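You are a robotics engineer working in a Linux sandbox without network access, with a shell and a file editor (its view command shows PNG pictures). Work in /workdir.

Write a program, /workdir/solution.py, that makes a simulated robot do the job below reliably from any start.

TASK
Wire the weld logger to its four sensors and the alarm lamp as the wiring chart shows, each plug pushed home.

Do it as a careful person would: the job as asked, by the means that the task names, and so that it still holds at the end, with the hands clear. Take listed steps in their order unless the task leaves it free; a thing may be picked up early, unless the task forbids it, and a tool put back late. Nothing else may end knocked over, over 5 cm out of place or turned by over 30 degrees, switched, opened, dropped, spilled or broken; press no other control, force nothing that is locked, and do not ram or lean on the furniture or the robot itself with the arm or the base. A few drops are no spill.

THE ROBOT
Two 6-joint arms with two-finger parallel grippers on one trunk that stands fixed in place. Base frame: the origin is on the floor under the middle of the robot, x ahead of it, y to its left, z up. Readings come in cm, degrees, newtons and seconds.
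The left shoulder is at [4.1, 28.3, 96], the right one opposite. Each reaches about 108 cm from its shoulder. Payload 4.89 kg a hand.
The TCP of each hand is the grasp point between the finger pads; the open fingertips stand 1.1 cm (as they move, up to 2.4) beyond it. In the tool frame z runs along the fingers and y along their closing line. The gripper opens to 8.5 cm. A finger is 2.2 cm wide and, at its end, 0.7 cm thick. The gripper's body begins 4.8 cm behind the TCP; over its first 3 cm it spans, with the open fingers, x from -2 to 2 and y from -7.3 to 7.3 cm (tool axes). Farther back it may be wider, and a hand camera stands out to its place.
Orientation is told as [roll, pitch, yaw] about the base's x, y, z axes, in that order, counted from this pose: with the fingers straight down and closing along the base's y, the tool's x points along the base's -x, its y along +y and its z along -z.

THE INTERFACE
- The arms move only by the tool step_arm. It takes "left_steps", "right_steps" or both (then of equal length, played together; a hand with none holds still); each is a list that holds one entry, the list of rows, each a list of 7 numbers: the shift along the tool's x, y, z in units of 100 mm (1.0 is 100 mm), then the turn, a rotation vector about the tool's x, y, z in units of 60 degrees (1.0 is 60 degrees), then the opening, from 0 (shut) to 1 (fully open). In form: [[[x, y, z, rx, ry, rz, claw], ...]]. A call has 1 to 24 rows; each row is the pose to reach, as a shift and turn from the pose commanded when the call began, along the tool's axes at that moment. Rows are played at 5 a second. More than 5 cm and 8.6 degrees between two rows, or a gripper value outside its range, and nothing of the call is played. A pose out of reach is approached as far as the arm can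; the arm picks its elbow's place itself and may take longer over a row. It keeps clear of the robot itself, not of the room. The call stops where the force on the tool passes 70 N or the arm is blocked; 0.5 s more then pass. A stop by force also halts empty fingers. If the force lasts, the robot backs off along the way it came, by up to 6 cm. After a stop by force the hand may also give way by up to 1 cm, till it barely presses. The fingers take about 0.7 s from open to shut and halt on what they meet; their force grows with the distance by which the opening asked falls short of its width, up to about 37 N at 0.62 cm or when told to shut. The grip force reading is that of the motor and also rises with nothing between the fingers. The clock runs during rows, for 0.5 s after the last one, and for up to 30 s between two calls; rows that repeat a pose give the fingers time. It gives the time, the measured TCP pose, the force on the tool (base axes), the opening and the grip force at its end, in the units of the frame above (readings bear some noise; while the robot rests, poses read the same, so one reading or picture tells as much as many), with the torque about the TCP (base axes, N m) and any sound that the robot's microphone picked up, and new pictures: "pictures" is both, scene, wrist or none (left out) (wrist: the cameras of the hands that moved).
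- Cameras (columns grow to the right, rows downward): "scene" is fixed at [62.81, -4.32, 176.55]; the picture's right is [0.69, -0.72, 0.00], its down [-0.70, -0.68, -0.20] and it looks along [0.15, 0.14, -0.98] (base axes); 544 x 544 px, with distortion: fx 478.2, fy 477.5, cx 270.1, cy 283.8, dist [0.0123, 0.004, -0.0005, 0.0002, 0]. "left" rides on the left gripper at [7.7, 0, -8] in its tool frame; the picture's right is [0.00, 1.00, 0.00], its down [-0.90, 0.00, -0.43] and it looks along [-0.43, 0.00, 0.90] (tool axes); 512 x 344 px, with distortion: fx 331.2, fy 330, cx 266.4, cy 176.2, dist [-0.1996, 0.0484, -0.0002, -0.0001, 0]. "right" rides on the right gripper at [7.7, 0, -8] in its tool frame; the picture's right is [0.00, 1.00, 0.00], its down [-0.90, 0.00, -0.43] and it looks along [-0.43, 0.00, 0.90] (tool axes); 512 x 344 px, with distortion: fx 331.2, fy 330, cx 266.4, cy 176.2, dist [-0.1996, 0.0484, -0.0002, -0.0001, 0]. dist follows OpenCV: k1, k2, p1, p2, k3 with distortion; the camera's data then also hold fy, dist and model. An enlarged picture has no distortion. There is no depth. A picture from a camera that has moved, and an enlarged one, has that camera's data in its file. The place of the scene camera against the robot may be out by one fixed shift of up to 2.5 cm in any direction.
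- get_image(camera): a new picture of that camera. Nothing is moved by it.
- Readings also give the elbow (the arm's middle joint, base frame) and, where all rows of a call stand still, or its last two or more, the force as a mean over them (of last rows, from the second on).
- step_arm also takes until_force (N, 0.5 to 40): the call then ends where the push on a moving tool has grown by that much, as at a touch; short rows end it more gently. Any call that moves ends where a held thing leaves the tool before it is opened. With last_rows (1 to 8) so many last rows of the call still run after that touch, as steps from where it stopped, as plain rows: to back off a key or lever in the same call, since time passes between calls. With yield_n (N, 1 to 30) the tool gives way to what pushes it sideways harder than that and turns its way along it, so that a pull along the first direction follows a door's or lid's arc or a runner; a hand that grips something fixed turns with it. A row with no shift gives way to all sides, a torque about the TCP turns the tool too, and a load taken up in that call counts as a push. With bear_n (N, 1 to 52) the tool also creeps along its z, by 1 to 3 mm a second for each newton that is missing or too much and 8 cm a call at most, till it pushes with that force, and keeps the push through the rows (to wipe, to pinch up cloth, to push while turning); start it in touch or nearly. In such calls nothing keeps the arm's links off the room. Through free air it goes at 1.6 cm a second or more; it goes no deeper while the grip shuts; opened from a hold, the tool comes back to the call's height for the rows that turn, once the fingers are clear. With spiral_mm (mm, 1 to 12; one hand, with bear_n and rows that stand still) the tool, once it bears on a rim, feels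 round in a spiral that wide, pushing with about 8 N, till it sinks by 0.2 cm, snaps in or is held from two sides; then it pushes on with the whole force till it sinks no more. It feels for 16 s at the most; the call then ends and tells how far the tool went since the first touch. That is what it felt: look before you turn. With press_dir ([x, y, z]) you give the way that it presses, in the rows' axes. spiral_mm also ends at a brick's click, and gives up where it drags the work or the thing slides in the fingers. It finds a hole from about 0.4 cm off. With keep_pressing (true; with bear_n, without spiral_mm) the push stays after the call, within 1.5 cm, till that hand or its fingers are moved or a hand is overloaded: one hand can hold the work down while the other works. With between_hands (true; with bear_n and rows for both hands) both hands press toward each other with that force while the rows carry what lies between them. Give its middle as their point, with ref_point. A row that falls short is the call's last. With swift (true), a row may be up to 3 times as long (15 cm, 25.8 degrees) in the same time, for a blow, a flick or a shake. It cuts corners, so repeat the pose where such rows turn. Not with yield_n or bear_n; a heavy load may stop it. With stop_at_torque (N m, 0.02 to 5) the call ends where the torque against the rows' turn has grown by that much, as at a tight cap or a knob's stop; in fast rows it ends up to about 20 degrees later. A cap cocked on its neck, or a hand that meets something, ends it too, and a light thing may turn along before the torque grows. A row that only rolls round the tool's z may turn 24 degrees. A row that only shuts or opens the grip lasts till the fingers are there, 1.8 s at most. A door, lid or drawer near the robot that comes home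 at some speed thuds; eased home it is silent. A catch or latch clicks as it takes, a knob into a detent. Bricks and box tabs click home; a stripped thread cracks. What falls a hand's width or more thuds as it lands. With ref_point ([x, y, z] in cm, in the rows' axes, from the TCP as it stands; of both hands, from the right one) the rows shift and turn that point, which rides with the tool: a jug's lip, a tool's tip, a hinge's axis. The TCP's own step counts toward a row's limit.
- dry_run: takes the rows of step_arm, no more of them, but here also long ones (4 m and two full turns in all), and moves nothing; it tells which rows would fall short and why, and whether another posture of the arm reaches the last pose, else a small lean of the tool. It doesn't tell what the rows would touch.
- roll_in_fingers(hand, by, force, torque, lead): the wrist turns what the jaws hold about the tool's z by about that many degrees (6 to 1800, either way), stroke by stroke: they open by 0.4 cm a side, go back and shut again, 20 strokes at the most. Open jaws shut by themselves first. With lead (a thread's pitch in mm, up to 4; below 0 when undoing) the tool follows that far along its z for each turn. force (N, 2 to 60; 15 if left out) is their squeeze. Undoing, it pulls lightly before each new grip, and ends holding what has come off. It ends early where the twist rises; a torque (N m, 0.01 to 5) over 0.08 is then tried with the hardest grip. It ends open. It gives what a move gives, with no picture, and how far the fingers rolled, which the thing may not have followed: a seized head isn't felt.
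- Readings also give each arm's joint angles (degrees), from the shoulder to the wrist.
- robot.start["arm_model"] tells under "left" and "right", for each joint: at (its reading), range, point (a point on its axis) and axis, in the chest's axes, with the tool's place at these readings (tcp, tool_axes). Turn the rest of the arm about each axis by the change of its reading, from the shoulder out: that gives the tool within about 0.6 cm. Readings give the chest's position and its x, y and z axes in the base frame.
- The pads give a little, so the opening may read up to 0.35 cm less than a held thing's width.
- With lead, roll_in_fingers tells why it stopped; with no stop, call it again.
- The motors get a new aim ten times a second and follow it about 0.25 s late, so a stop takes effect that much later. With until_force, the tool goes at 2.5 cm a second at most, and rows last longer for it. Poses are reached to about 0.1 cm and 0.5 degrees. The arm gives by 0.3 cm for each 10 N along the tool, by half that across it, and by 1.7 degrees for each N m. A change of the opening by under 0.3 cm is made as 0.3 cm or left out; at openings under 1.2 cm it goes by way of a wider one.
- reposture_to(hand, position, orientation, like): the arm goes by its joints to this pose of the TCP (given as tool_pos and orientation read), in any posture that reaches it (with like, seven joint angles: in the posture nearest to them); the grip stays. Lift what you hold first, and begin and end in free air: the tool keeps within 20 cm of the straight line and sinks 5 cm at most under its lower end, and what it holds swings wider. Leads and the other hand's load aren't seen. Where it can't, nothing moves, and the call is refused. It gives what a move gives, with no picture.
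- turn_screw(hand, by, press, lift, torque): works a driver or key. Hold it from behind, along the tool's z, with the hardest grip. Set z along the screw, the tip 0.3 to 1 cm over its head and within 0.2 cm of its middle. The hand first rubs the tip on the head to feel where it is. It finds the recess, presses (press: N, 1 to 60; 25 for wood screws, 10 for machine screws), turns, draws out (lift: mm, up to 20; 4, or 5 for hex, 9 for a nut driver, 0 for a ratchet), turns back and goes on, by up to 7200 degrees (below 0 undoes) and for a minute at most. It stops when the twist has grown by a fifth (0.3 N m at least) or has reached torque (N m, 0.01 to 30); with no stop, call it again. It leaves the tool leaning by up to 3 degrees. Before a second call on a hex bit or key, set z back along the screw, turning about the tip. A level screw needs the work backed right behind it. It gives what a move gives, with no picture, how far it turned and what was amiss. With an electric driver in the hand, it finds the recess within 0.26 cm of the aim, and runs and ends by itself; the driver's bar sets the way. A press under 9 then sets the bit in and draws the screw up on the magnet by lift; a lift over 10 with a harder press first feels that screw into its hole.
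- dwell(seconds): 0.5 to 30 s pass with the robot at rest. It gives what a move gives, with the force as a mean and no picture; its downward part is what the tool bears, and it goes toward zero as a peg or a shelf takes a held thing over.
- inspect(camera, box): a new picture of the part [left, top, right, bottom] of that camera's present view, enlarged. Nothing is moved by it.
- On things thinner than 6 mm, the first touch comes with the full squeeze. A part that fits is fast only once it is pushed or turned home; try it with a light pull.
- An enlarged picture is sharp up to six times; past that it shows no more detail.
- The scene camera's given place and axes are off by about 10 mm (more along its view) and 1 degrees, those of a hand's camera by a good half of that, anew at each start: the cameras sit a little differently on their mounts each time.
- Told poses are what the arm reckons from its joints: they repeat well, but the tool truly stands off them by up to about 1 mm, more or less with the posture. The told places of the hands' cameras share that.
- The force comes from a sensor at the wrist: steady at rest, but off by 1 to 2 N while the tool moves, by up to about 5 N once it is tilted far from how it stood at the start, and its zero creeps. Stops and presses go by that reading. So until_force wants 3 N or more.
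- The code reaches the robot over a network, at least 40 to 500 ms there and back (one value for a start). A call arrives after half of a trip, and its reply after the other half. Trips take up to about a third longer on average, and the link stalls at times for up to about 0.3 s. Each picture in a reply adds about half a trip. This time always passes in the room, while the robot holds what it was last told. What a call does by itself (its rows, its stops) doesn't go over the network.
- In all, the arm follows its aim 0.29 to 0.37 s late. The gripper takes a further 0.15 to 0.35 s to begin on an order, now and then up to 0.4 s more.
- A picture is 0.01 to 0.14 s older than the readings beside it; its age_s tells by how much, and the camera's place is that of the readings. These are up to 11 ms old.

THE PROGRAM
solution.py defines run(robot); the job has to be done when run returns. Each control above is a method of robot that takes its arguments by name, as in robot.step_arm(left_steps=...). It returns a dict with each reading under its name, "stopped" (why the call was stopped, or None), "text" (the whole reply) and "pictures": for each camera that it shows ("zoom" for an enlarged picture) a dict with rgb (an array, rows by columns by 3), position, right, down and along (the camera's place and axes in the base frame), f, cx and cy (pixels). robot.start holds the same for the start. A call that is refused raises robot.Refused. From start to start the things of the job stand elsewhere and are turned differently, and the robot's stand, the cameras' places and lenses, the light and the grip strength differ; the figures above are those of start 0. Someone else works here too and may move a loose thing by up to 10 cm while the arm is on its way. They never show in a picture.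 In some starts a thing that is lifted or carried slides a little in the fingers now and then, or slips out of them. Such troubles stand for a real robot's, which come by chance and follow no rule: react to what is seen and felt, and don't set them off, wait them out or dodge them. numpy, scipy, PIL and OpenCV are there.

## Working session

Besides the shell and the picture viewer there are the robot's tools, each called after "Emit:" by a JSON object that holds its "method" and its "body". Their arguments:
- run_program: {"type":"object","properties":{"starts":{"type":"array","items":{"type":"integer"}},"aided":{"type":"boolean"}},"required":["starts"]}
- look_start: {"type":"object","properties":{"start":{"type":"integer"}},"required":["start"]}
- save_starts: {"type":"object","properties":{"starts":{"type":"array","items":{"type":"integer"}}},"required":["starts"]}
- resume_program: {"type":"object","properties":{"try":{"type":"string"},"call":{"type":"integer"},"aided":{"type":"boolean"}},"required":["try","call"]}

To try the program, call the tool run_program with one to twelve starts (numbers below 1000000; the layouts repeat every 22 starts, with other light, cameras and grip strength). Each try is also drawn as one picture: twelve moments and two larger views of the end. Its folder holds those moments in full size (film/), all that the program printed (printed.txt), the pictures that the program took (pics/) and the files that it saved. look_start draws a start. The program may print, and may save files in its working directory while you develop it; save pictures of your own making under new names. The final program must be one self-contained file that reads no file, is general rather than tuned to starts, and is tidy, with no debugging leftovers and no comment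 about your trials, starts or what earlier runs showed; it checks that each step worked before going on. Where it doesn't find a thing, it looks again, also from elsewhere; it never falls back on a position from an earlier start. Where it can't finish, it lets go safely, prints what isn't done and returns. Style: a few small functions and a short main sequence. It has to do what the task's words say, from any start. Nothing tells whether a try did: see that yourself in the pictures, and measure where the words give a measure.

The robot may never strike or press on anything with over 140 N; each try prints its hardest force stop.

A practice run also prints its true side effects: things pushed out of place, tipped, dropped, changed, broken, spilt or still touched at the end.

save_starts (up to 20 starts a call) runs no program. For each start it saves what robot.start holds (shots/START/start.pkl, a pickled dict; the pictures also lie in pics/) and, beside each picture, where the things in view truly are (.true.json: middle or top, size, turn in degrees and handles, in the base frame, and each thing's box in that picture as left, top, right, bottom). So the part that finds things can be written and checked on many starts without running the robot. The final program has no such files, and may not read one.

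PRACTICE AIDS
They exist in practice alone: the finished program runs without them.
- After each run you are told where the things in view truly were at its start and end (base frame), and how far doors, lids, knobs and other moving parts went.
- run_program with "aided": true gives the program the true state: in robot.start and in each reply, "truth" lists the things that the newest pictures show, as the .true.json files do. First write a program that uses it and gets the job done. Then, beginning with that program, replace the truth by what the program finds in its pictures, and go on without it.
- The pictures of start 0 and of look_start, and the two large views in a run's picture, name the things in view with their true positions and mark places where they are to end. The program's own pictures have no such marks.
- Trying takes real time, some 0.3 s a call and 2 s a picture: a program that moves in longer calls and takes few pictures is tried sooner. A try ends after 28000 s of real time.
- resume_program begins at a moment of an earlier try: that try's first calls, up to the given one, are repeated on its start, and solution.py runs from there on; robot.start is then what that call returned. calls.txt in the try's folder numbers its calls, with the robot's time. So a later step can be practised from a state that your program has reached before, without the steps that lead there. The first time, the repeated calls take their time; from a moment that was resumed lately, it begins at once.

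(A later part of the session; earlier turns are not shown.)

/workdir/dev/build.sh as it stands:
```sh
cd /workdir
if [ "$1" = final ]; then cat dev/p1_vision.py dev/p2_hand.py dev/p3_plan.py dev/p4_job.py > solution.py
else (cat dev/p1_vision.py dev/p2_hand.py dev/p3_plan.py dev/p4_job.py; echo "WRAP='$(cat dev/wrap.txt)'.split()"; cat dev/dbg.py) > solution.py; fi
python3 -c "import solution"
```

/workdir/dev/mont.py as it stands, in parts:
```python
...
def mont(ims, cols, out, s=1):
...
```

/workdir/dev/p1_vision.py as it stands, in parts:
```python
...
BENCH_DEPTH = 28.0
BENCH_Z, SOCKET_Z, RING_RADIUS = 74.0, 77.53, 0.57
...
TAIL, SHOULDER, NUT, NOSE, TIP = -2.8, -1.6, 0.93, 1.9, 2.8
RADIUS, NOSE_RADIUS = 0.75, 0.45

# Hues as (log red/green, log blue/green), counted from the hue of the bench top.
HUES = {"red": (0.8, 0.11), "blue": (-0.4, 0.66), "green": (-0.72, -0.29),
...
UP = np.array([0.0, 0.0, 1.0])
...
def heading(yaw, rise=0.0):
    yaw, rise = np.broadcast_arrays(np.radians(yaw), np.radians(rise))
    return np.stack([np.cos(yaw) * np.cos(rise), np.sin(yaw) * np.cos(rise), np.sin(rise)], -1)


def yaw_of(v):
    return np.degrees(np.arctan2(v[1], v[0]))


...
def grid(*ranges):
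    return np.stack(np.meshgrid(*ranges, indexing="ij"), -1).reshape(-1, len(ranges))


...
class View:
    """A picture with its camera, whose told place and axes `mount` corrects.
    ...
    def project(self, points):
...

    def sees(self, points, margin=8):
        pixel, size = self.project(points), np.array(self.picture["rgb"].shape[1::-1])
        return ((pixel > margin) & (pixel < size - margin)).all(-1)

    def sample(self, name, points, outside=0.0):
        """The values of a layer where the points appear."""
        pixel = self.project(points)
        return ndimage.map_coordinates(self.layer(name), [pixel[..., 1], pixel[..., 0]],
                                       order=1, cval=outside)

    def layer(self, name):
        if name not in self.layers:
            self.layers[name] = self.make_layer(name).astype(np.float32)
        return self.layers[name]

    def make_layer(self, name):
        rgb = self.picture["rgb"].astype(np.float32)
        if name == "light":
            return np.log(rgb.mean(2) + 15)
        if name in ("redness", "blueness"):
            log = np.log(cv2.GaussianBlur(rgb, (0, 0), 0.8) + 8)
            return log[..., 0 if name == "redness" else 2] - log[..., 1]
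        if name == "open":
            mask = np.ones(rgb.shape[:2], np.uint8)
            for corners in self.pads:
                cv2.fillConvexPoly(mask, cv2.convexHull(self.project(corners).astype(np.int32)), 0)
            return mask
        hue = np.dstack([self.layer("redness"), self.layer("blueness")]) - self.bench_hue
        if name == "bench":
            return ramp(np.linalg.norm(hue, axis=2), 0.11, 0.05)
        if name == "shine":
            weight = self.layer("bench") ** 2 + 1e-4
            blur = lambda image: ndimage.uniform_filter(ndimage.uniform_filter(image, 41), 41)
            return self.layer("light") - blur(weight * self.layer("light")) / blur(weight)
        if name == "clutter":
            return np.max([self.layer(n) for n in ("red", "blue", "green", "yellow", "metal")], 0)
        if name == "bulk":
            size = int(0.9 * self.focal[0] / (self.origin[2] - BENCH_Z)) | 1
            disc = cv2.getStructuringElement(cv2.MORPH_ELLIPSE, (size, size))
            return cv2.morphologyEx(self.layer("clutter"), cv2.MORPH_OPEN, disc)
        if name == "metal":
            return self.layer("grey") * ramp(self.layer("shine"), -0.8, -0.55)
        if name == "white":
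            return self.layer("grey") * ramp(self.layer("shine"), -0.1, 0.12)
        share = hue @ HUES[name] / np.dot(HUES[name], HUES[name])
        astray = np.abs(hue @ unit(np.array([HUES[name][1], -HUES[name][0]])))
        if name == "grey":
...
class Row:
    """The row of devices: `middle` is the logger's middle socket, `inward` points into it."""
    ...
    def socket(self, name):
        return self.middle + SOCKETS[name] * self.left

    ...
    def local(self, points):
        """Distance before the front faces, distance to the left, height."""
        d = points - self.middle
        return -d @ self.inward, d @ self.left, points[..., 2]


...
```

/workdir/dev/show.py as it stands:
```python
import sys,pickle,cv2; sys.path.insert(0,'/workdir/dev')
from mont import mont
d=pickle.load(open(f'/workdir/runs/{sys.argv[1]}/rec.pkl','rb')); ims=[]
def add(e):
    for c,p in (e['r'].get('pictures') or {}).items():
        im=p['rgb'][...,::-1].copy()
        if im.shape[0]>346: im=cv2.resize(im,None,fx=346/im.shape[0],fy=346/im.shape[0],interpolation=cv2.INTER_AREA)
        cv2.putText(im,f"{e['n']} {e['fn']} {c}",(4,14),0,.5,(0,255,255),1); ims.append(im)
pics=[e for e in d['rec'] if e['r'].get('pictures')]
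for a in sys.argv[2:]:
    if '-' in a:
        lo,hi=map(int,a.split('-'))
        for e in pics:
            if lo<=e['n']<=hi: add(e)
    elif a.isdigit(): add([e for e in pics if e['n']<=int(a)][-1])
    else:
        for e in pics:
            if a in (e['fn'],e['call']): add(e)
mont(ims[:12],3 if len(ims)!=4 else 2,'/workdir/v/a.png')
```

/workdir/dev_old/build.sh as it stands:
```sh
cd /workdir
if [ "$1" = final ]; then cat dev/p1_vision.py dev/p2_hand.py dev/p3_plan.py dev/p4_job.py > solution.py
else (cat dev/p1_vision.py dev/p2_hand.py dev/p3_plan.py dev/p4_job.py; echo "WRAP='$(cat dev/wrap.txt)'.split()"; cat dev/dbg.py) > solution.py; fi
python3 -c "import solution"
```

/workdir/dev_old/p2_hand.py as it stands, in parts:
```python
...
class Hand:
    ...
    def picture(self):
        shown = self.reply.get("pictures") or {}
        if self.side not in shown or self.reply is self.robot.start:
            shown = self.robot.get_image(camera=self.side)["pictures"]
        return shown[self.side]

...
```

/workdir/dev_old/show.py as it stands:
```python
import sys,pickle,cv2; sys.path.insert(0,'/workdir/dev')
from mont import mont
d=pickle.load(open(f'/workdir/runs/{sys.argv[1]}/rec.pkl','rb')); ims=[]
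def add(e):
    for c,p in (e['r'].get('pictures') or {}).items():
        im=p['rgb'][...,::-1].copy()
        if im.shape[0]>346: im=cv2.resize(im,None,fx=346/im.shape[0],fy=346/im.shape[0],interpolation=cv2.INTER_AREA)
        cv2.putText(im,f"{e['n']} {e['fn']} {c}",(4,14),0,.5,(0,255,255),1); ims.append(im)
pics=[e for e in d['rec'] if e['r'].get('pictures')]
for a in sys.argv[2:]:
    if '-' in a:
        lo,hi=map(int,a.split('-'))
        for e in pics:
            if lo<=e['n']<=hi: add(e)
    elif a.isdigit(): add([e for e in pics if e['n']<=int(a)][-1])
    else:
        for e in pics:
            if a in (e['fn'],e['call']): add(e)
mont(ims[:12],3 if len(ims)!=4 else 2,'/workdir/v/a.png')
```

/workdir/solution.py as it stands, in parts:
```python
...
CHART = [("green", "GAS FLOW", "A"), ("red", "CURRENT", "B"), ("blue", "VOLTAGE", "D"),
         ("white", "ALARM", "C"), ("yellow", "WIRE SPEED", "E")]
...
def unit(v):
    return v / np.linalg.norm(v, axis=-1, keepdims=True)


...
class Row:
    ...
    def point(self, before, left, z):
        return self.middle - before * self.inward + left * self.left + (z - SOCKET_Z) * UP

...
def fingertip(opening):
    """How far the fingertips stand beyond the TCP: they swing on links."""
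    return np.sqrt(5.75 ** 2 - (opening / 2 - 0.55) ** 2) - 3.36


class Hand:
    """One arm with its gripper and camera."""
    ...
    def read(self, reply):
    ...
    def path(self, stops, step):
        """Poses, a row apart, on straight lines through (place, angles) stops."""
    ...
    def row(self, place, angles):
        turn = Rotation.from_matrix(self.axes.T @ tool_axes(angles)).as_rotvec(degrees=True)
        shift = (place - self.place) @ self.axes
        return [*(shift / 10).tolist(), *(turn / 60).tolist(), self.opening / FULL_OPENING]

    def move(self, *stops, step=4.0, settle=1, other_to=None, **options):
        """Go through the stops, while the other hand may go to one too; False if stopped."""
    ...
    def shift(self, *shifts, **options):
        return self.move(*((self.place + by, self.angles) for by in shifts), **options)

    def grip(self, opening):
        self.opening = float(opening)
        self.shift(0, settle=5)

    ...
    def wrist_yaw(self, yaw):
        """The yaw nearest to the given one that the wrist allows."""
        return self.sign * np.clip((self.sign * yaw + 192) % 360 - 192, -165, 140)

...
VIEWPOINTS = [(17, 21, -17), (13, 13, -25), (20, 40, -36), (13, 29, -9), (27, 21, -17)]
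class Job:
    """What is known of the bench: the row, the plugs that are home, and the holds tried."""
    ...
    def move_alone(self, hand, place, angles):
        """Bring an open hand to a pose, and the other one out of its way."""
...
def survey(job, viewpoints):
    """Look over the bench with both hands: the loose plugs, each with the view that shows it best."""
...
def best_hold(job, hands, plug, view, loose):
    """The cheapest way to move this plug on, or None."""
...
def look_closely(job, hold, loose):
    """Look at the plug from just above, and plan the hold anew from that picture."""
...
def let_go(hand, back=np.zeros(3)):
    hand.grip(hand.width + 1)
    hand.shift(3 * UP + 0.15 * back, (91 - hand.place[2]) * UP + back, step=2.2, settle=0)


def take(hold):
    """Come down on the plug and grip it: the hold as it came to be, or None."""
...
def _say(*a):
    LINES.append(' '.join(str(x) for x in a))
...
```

View /workdir/v/b.png

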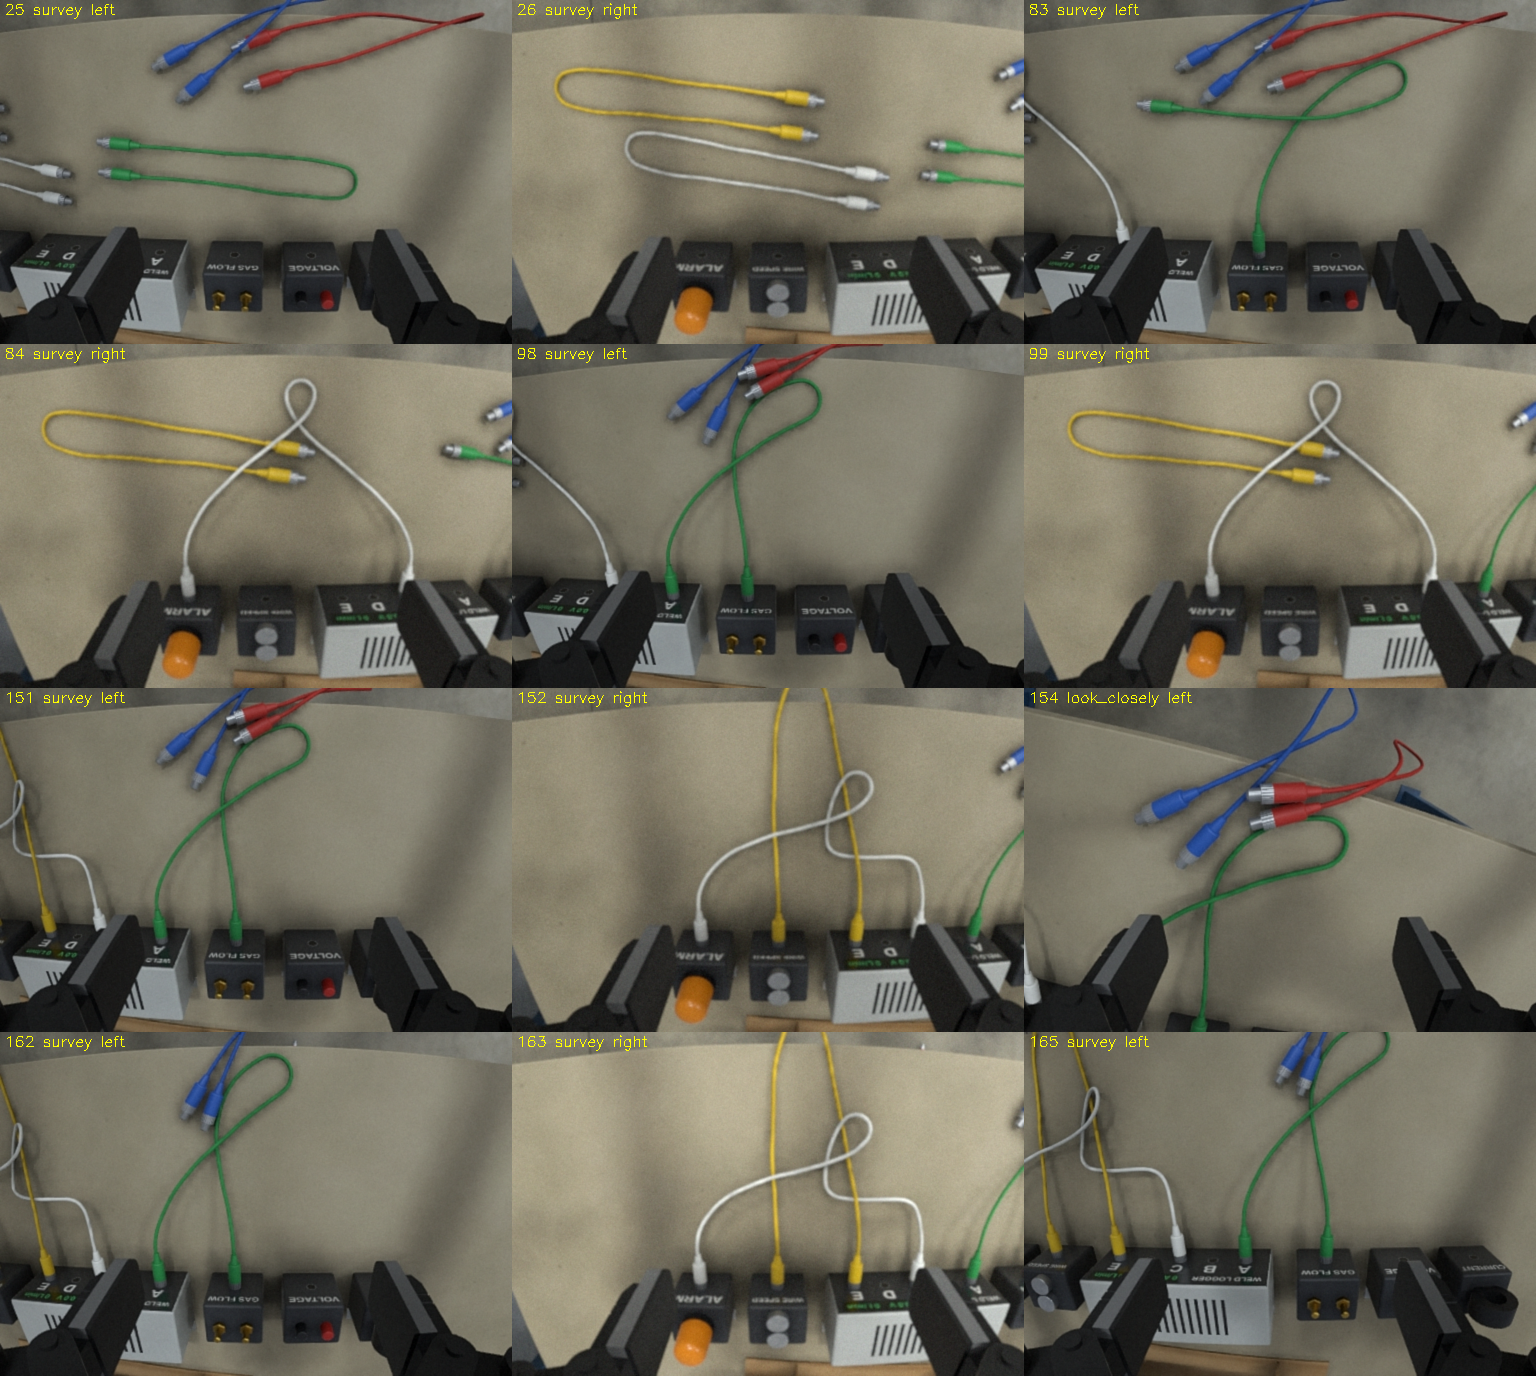

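View /workdir/v/a.png

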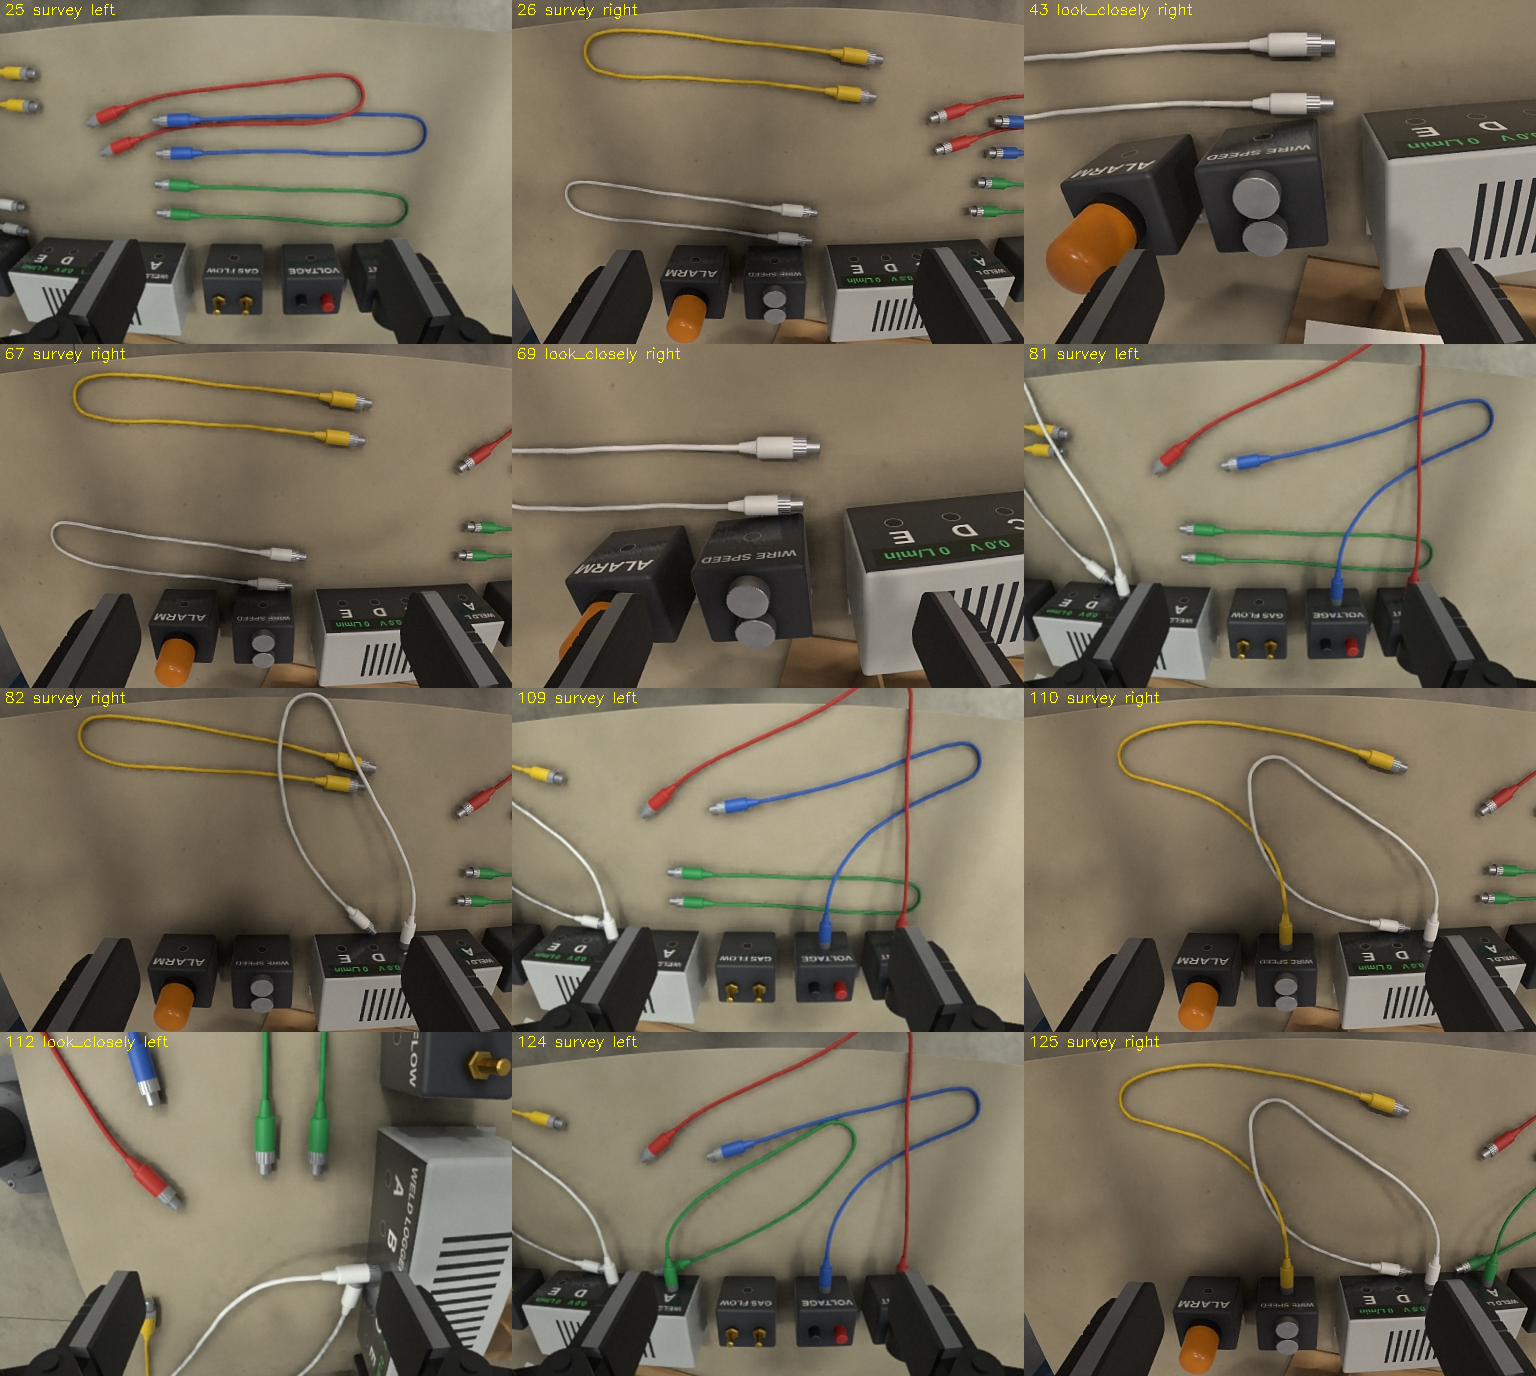

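```bash
cd /workdir; cat dev/resume.py; cat dev/ex7.py; cat dev/mont.py; python3 - <<'E'
import json,glob
for s in range(22):
    f=glob.glob(f'shots/{s}/pics/*scene.true.json') or glob.glob(f'shots/{s}/**/*scene*.true.json',recursive=True)
    d=json.load(open(f[0]))
    if s==0: print(type(d), (d if isinstance(d,list) else list(d.values())[0])[:2])
    break
E
```

```text
import pickle
np.set_printoptions(precision=2, suppress=True, linewidth=200)
def restore(robot, run):
    d = pickle.load(open(f'/workdir/runs/{run}/rec.pkl', 'rb'))
    for k in ('arm_model', 'chest position'): robot.start.setdefault(k, d['start'][k])
    job = Job(robot); job.row = Row(*d['row'])
    for h in job.hands: h.mount = d['mounts'][h.side]; h.bench_hue = d['hues'][h.side]
    return job
def tr(h, c): return [(t['centre'], t['tilt']) for t in h.reply.get('truth', []) if t['name'] == c + ' plug']
def run(robot):
    robot=_Spy(robot)
    job=restore(robot,'011_start0'); job.home={n:c for c,*e in CHART for n in e}
    d=pickle.load(open('/workdir/runs/011_start0/rec.pkl','rb'))['start']
    robot.start['pictures']=d['pictures']
    for h in job.hands:
        h0=Hand(type('R',(),dict(start=d)),h.side); h.first_pose=h0.first_pose
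    out=look_at_seats(job)
    for h,n in out: press_again(job,h,n)
    if out: look_at_seats(job)
    print('\n'.join(LINES))
import cv2, numpy as np, sys
def mont(ims, cols, out, s=1):
    ims=[cv2.imread(i) if isinstance(i,str) else i for i in ims]
    if s!=1: ims=[cv2.resize(i,None,fx=s,fy=s,interpolation=cv2.INTER_CUBIC if s>1 else cv2.INTER_AREA) for i in ims]
    h=max(i.shape[0] for i in ims); w=max(i.shape[1] for i in ims)
    rows=(len(ims)+cols-1)//cols
    M=np.zeros((rows*h,cols*w,3),np.uint8)
    for k,i in enumerate(ims):
        if i.ndim==2: i=cv2.cvtColor(i,cv2.COLOR_GRAY2BGR)
        M[(k//cols)*h:(k//cols)*h+i.shape[0],(k%cols)*w:(k%cols)*w+i.shape[1]]=i
    cv2.imwrite(out,M)
if __name__=='__main__':
    mont(sys.argv[4:],int(sys.argv[2]),sys.argv[1],float(sys.argv[3]))Traceback (most recent call last):
  File "<stdin>", line 5, in <module>
TypeError: 'float' object is not subscriptable
```

```bash
cd /workdir; cat >> dev/p1_vision.py <<'E'


# ---------------------------------------------------------------- leads

def follow_lead(views, row, colour, start, direction, length):
    """The course of a lead over the bench, as points half a cm apart, from about a start."""
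    offsets, turns = np.linspace(-1, 1, 9), np.array([-20, -10, -4, 0, 4, 10, 20])
    paths = (np.r_[start[:2], LEAD_Z] + offsets[:, None] * np.cross(UP, direction))[:, None]
    yaws, scores, best = np.full(9, yaw_of(direction)), -offsets ** 2, (0, paths[4])
    for _ in range(int(2 * length)):
        parent, turn = grid(np.arange(len(paths)), turns).T
        yaws = yaws[parent] + turn
        points = paths[parent, -1] + 0.5 * heading(yaws)
        before = row.local(points)[0]
        new = np.linalg.norm(paths[parent, :-3] - points[:, None], axis=2).min(1, initial=9) > 0.8
        cover = np.max([view.sample("soft " + colour, points) for view in views], 0)
        scores = scores[parent] + cover * new * (abs(before - BENCH_DEPTH / 2) < 13.7) - 0.3 - (turn / 45) ** 2
        order = np.argsort(-scores)
        first = np.unique(np.c_[points[:, :2] // 0.2, yaws // 10][order], axis=0, return_index=True)[1]
        keep = order[np.sort(first)[:120]]
        paths = np.concatenate([paths[parent[keep]], points[keep, None]], 1)
        yaws, scores = yaws[keep], scores[keep]
        if scores[0] > best[0]:
            best = scores[0], paths[0]
        if scores[0] < best[0] - 4:
            break
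    return best[1]
E
python3 - <<'E'
p='/workdir/dev/p1_vision.py'; s=open(p).read()
s=s.replace('''        if name == "open":''','''        if name.startswith("soft "):
            return cv2.GaussianBlur(self.layer(name[5:]), (0, 0), 0.12 * self.pixels_per_cm())
        if name == "open":''')
s=s.replace('''            size = int(0.9 * self.focal[0] / (self.origin[2] - BENCH_Z)) | 1
''','''            size = int(0.9 * self.pixels_per_cm()) | 1
''')
s=s.replace('''    def sees(self''','''    def pixels_per_cm(self):
        return self.focal[0] / (self.origin[2] - BENCH_Z)

    def sees(self''')
s=s.replace('''RADIUS, NOSE_RADIUS = 0.75, 0.45
''','''RADIUS, NOSE_RADIUS = 0.75, 0.45
LEAD_LENGTH, LEAD_WIDTH, LEAD_Z = 58.0, 0.45, 74.3
''')
open(p,'w').write(s)
E
cat > dev/rec.py <<'E'
import sys,pickle,cv2,numpy as np
sys.path.insert(0,'/workdir'); sys.path.insert(0,'/workdir/dev')
from mont import mont
import solution as S
class Rec:
    def __init__(s,run):
        s.d=d=pickle.load(open(f'/workdir/runs/{run}/rec.pkl','rb')); s.row=S.Row(*d['row']); s.by={e['n']:e for e in d['rec']}
    def view(s,n):
        e=s.by[n]; (c,p),=e['r']['pictures'].items(); side=e['side']
        return S.View(p,s.d['mounts'][side],s.d['hues'][side])
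    def job(s,home=()):
        j=S.Job(type('R',(),dict(start=s.d['start']))); j.row=s.row
        for h in j.hands: h.mount=s.d['mounts'][h.side]; h.bench_hue=s.d['hues'][h.side]
        j.home={n:c for c,*e in S.CHART for n in e if n in home}
        return j
def draw(view,*sets):
    im=view.picture['rgb'][...,::-1].copy()
    for k,pts in enumerate(sets):
        for q in view.project(np.reshape(pts,(-1,3))): cv2.circle(im,tuple(map(int,np.round(q))),1,[(255,0,255),(0,255,255),(255,255,0),(0,0,0),(0,128,255)][k%5],-1)
    return im
E
sh dev/build.sh; cat > dev/t_trace.py <<'E'
from rec import *
import time
ims=[]
for run,ns,seats in (('014_start40',(124,125),{'C':'white','A':'green','CURRENT':'red','VOLTAGE':'blue','WIRE SPEED':'yellow'}),('014_start40',(178,179),{'C':'white','A':'green'}),('014_start33',(151,152),{'C':'white','A':'green','E':'yellow'}),('014_start4',(114,115),{'C':'white','CURRENT':'red','E':'yellow'})):
    r=Rec(run); vs=[r.view(n) for n in ns]; cs=[]
    for n,c in seats.items():
        tail=r.row.socket(n)-4.7*r.row.inward
        v=min(vs,key=lambda v:np.linalg.norm(v.origin-tail))
        st=v.origin+(tail-v.origin)*(S.LEAD_Z-v.origin[2])/(tail[2]-v.origin[2])
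        t=time.time(); cs.append(S.follow_lead(vs,r.row,c,st,-r.row.inward,64)); print(run,n,len(cs[-1])/2,cs[-1][-1].round(1),round(time.time()-t,2))
    ims+=[draw(v,*cs) for v in vs]
    if ns[0]==178: ims+=[np.dstack([(v.layer('soft white')*255).astype(np.uint8)]*3) for v in vs[1:]]
mont(ims,3,'/workdir/v/a.png')
E
cd dev; python3 t_trace.py
```

```text
014_start40 C 64.5 [85.5 -5.8 74.3] 0.38
014_start40 A 62.5 [85.5  1.6 74.3] 0.32
014_start40 CURRENT 25.5 [58.2 31.2 74.3] 0.12
014_start40 VOLTAGE 61.0 [69.5 10.4 74.3] 0.33
014_start40 WIRE SPEED 61.5 [ 64.3 -10.5  74.3] 0.36
014_start40 C 63.0 [85.5 -5.1 74.3] 0.36
014_start40 A 61.5 [85.5  2.1 74.3] 0.31
014_start33 C 62.5 [ 90.5 -42.7  74.3] 0.35
014_start33 A 62.0 [90.5  2.4 74.3] 0.33
014_start33 E 26.0 [ 63.2 -26.9  74.3] 0.11
014_start4 C 44.0 [ 76.  -46.1  74.3] 0.25
014_start4 CURRENT 60.5 [71.9  6.7 74.3] 0.31
014_start4 E 60.0 [ 90.4 -32.1  74.3] 0.32
```

View /workdir/v/a.png

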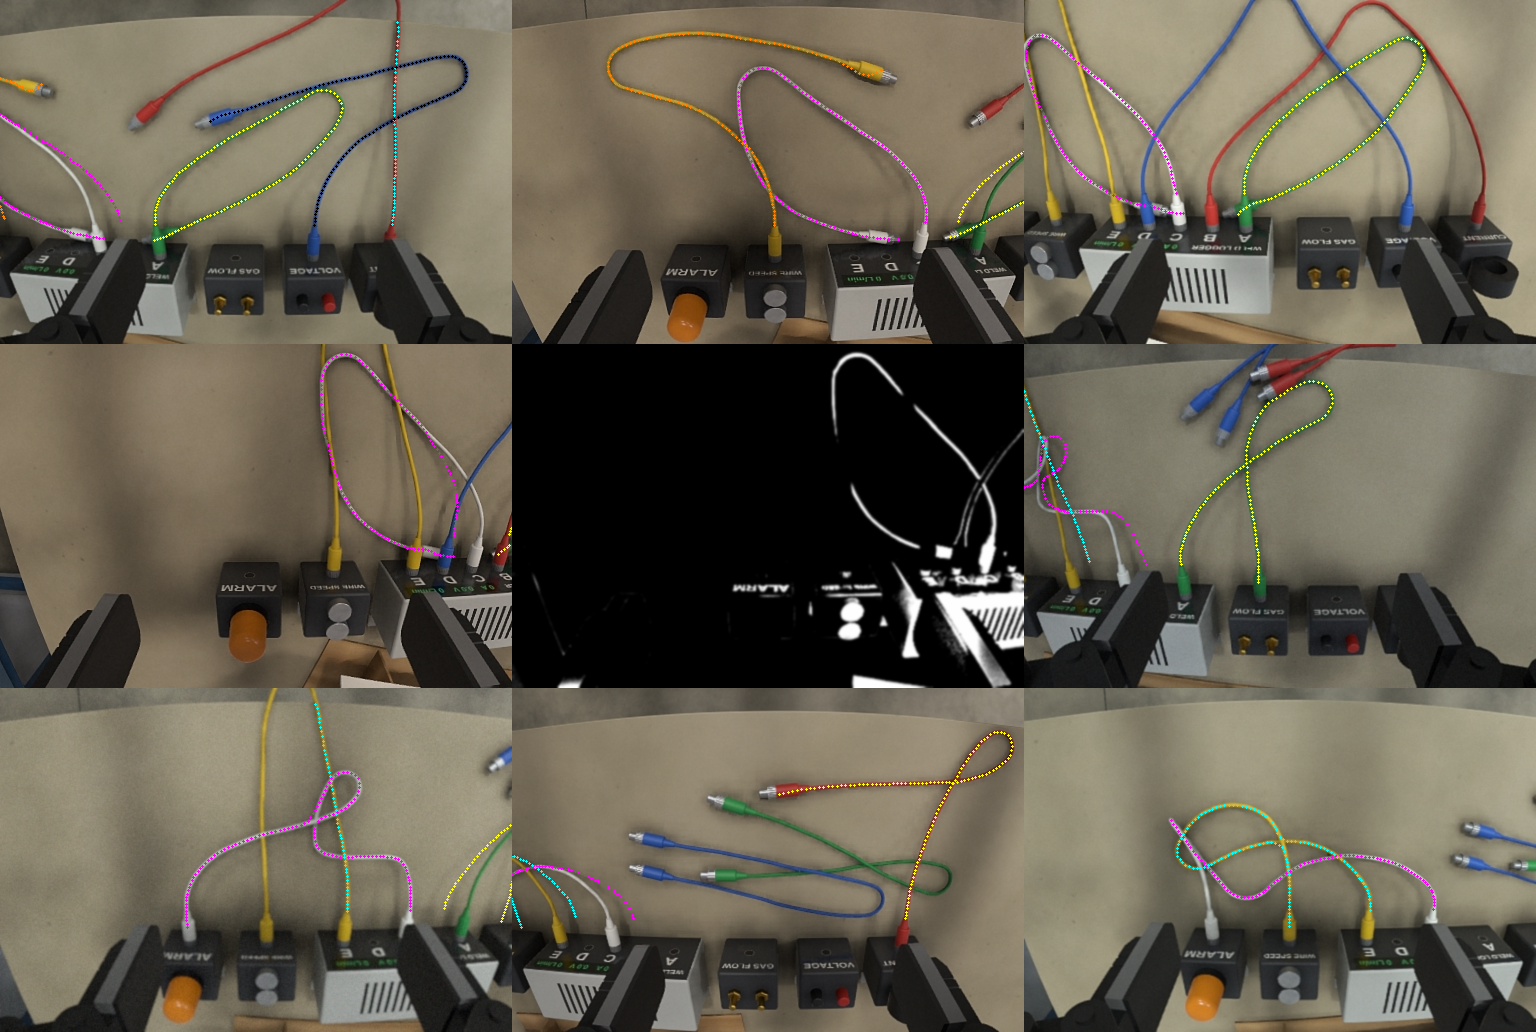

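```bash
cd /workdir; cat > dev/resume.py <<'E'

def restore(robot, run, home=()):
    d = pickle.load(open(f'/workdir/runs/{run}/rec.pkl', 'rb'))
    for k in ('arm_model', 'chest position', 'pictures'): robot.start[k] = d['start'][k]
    job = Job(robot); job.row = Row(*d['row'])
    for h in job.hands:
        h.mount = d['mounts'][h.side]; h.bench_hue = d['hues'][h.side]
        h.first_pose = Hand(type('R', (), dict(start=d['start'])), h.side).first_pose
    job.home = {n: c for c, *e in CHART for n in e if n in home}
    return job
E
cat > dev/ex8.py <<'E'
def _run(robot):
    job = restore(robot, '014_start4', ['CURRENT', 'WIRE SPEED'])
    s = survey(job, VIEWPOINTS[:2]); plug, view = [x for x in s if x[0].colour == 'yellow'][0]
    hold = take(look_closely(job, best_hold(job, job.hands, plug, view, []), []))
    h = hold.hand; h.shift(1.0 * UP, 1.0 * UP - 5 * job.row.inward, step=1); h.grip(4); h.shift(10 * UP); robot.dwell(seconds=3)
    for k in range(3):
        survey(job, VIEWPOINTS[:1]); row = job.row
        if k == 0:
            h.move(((45, -32, 85), (0, 60, 0)), settle=3); h.view(); h.move(((45, -20, 85), (-40, 50, 0)), settle=3); h.view(); h.move(((65, -32, 100), (0, 0, 0)))
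        tail = row.socket('WIRE SPEED') - 4.7 * row.inward
        c = follow_lead(job.views, row, 'yellow', tail, -row.inward, 62); _say('course', len(c) / 2, c[-1])
        if len(c) / 2 > 55: break
        p, t = c[-5], unit(c[-3] - c[-7])
        ang = np.array([h.wrist_yaw(yaw_of(-t)), 0, 0]); place = np.r_[p[:2], BENCH_Z - 0.05 + fingertip(2.4)]
        job.move_alone(h, place + 14 * UP, ang); v = h.view()
        c2 = follow_lead([v], row, 'yellow', p - 3 * t, t, 6); p = c2[min(6, len(c2) - 1)]; place[:2] = p[:2]
        h.opening = 2.4
        h.move((place + 6 * UP, ang)); h.move((place, ang), step=.4, until_force=3.5); h.grip(0); _say('width', h.width, h.place, h.force); h.view()
        g = row.point(9, -17.5 - 11, BENCH_Z + 4)
        ok = h.move((h.place + 4 * UP + 4 * row.inward, ang), (g + 3 * UP, ang), (g, ang), step=2, until_force=5.5); _say(ok, h.width, h.force); h.view()
        let_go(h); robot.dwell(seconds=2)
E
sh dev/build.sh; cat dev/resume.py dev/ex8.py >> solution.py
```

```text
(no output)
```

Emit:
{"method": "resume_program", "body": {"try": "014_start4", "call": 56}}

```text
start 4: the program ran to its end; ended at 300 s after 60 calls; force stops 0; side effects: none; picture: runs/015_start4/film.png
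truly, at the start (base frame, cm): red lead middle [69.2, 19.7, 74.3]; red plug middle [66.8, 3.3, 74.7], turned 80.0 degrees; red plug middle [70.8, 3.2, 74.7], turned 162.0 degrees; blue lead middle [83.6, 8.1, 74.4]; blue plug middle [77.4, -6.3, 74.7], turned -1.0 degrees; blue plug middle [81.2, -8.9, 74.7], turned -16.0 degrees; green lead middle [86.0, 18.6, 74.4]; green plug middle [83.4, 1.9, 74.7], turned 175.0 degrees; green plug middle [89.7, 2.3, 74.7], turned 169.0 degrees; yellow lead middle [78.0, -44.2, 74.5]; yellow plug middle [69.3, -30.2, 74.7], turned -144.0 degrees; yellow plug middle [74.3, -28.4, 74.7], turned -162.0 degrees; white lead middle [85.4, -36.7, 74.3]; white plug middle [79.1, -21.5, 74.7], turned -163.0 degrees; white plug middle [83.2, -20.1, 74.7], turned 30.0 degrees
truly, at the end (base frame, cm): red lead middle [71.8, 24.8, 74.9]; red plug middle [89.2, 22.0, 77.6], turned -97.0 degrees; red plug middle [71.6, 7.3, 74.8], turned 37.0 degrees; blue lead middle [83.6, 8.1, 74.4]; blue plug middle [77.4, -6.3, 74.7], turned -1.0 degrees; blue plug middle [81.2, -8.9, 74.7], turned -16.0 degrees; green lead middle [86.0, 18.6, 74.4]; green plug middle [83.4, 1.9, 74.7], turned 175.0 degrees; green plug middle [89.7, 2.3, 74.7], turned 169.0 degrees; yellow lead middle [68.1, -39.0, 67.9]; yellow plug middle [62.8, -41.0, 42.3], turned -78.0 degrees; yellow plug middle [89.1, -32.1, 77.6], turned 84.0 degrees; white lead middle [85.4, -36.7, 74.3]; white plug middle [79.1, -21.5, 74.7], turned -163.0 degrees; white plug middle [83.2, -20.1, 74.7], turned 30.0 degrees; wiring chart middle [115.4, -19.2, 91.4], turned -84.0 degrees
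home 2 calls 60
```

```bash
cd /workdir; cut -c1-220 runs/015_start4/log.txt; python3 dev/show.py 015_start4 12-60; python3 - <<'E'
import pickle
d=pickle.load(open('/workdir/runs/015_start4/rec.pkl','rb'))
print([(e['n'],e['side'][0]) for e in d['rec'] if e['r'].get('pictures')])
E
```

```text
[3 t144] survey: g(83.3,1.8,74.8,-93,0.62)  g(89.7,2.2,74.8,-87,0.60)  r(71.5,7.2,74.8,-84,0.71)  b(77.3,-6.4,74.8,-92,0.69)  b(81.1,-9.0,74.8,-107,0.67)  w(83.1,-20.2,74.8,101,0.76)  w(79.0,-21.6,74.8,112,0.73)  y(63.3,
[5 t152] look_closely: Hold(side r yellow [ 63.3 -30.4] sc0.59 ang[143.  12.   0.] w3.1 s-0.7 z76.51 -> E c0.0)
[9 t164] take: Hold(side r yellow [ 63.3 -30.4] sc0.59 ang[143.  12.   0.] w3.1 s-0.7 z76.56 -> E c0.0)
[16 t181] survey: g(89.7,2.2,74.8,-88,0.61)  g(83.3,1.8,74.8,-94,0.60)  r(71.5,7.2,74.8,-84,0.70)  b(77.3,-6.4,74.8,-92,0.70)  b(81.1,-9.0,74.8,-108,0.68)  w(83.1,-20.3,74.8,101,0.75)  w(79.0,-21.6,74.8,112,0.75) 
course 23.5 [ 63.2  -33.32  74.3 ]
   [25]  step_arm stop=row 17 (right hand): the force on the tool changed by as much as [] p=[65.24, -33.25, 76.33] f=[0.2, 0.0, 1.0] w=2.44
width 0.32 [ 65.24 -33.25  76.35] [-0.4  0.   1.5]
True 0.32 [0.4 0.5 0.6]
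[35 t230] survey: g(83.3,1.8,74.8,-94,0.63)  g(89.7,2.3,74.8,-88,0.59)  r(71.6,7.2,74.8,-83,0.70)  b(77.3,-6.4,74.8,-91,0.70)  b(81.1,-9.0,74.8,-107,0.68)  w(79.0,-21.6,74.8,112,0.76)  w(83.0,-20.2,74.8,101,0.71) 
course 24.5 [ 63.5  -39.22  74.3 ]
width 0.32 [ 65.5  -38.86  76.33] [0.6 0.4 0.3]
True 0.32 [0.1 0.8 0.4]
[49 t265] survey: g(89.6,2.2,74.8,-88,0.63)  g(83.3,1.8,74.8,-92,0.62)  r(71.5,7.2,74.8,-84,0.69)  b(81.0,-8.9,74.8,-107,0.69)  b(77.3,-6.3,74.8,-91,0.68)  w(83.1,-20.2,74.8,101,0.76)  w(79.0,-21.6,74.8,112,0.76) 
course 25.0 [ 63.29 -39.96  74.3 ]
   [53]  step_arm stop=row 17 (right hand): the force on the tool changed by as much as [] p=[65.26, -39.44, 76.35] f=[0.1, 0.4, 0.5] w=2.37
width 0.28 [ 65.26 -39.44  76.37] [0.3 0.4 1. ]
True 0.28 [-0.1  0.6  0.6]
[(2, 'l'), (3, 'r'), (5, 'r'), (15, 'l'), (16, 'r'), (18, 'r'), (20, 'r'), (23, 'r'), (27, 'r'), (29, 'r'), (34, 'l'), (35, 'r'), (37, 'r'), (41, 'r'), (43, 'r'), (48, 'l'), (49, 'r'), (51, 'r'), (55, 'r'), (57, 'r')]
```

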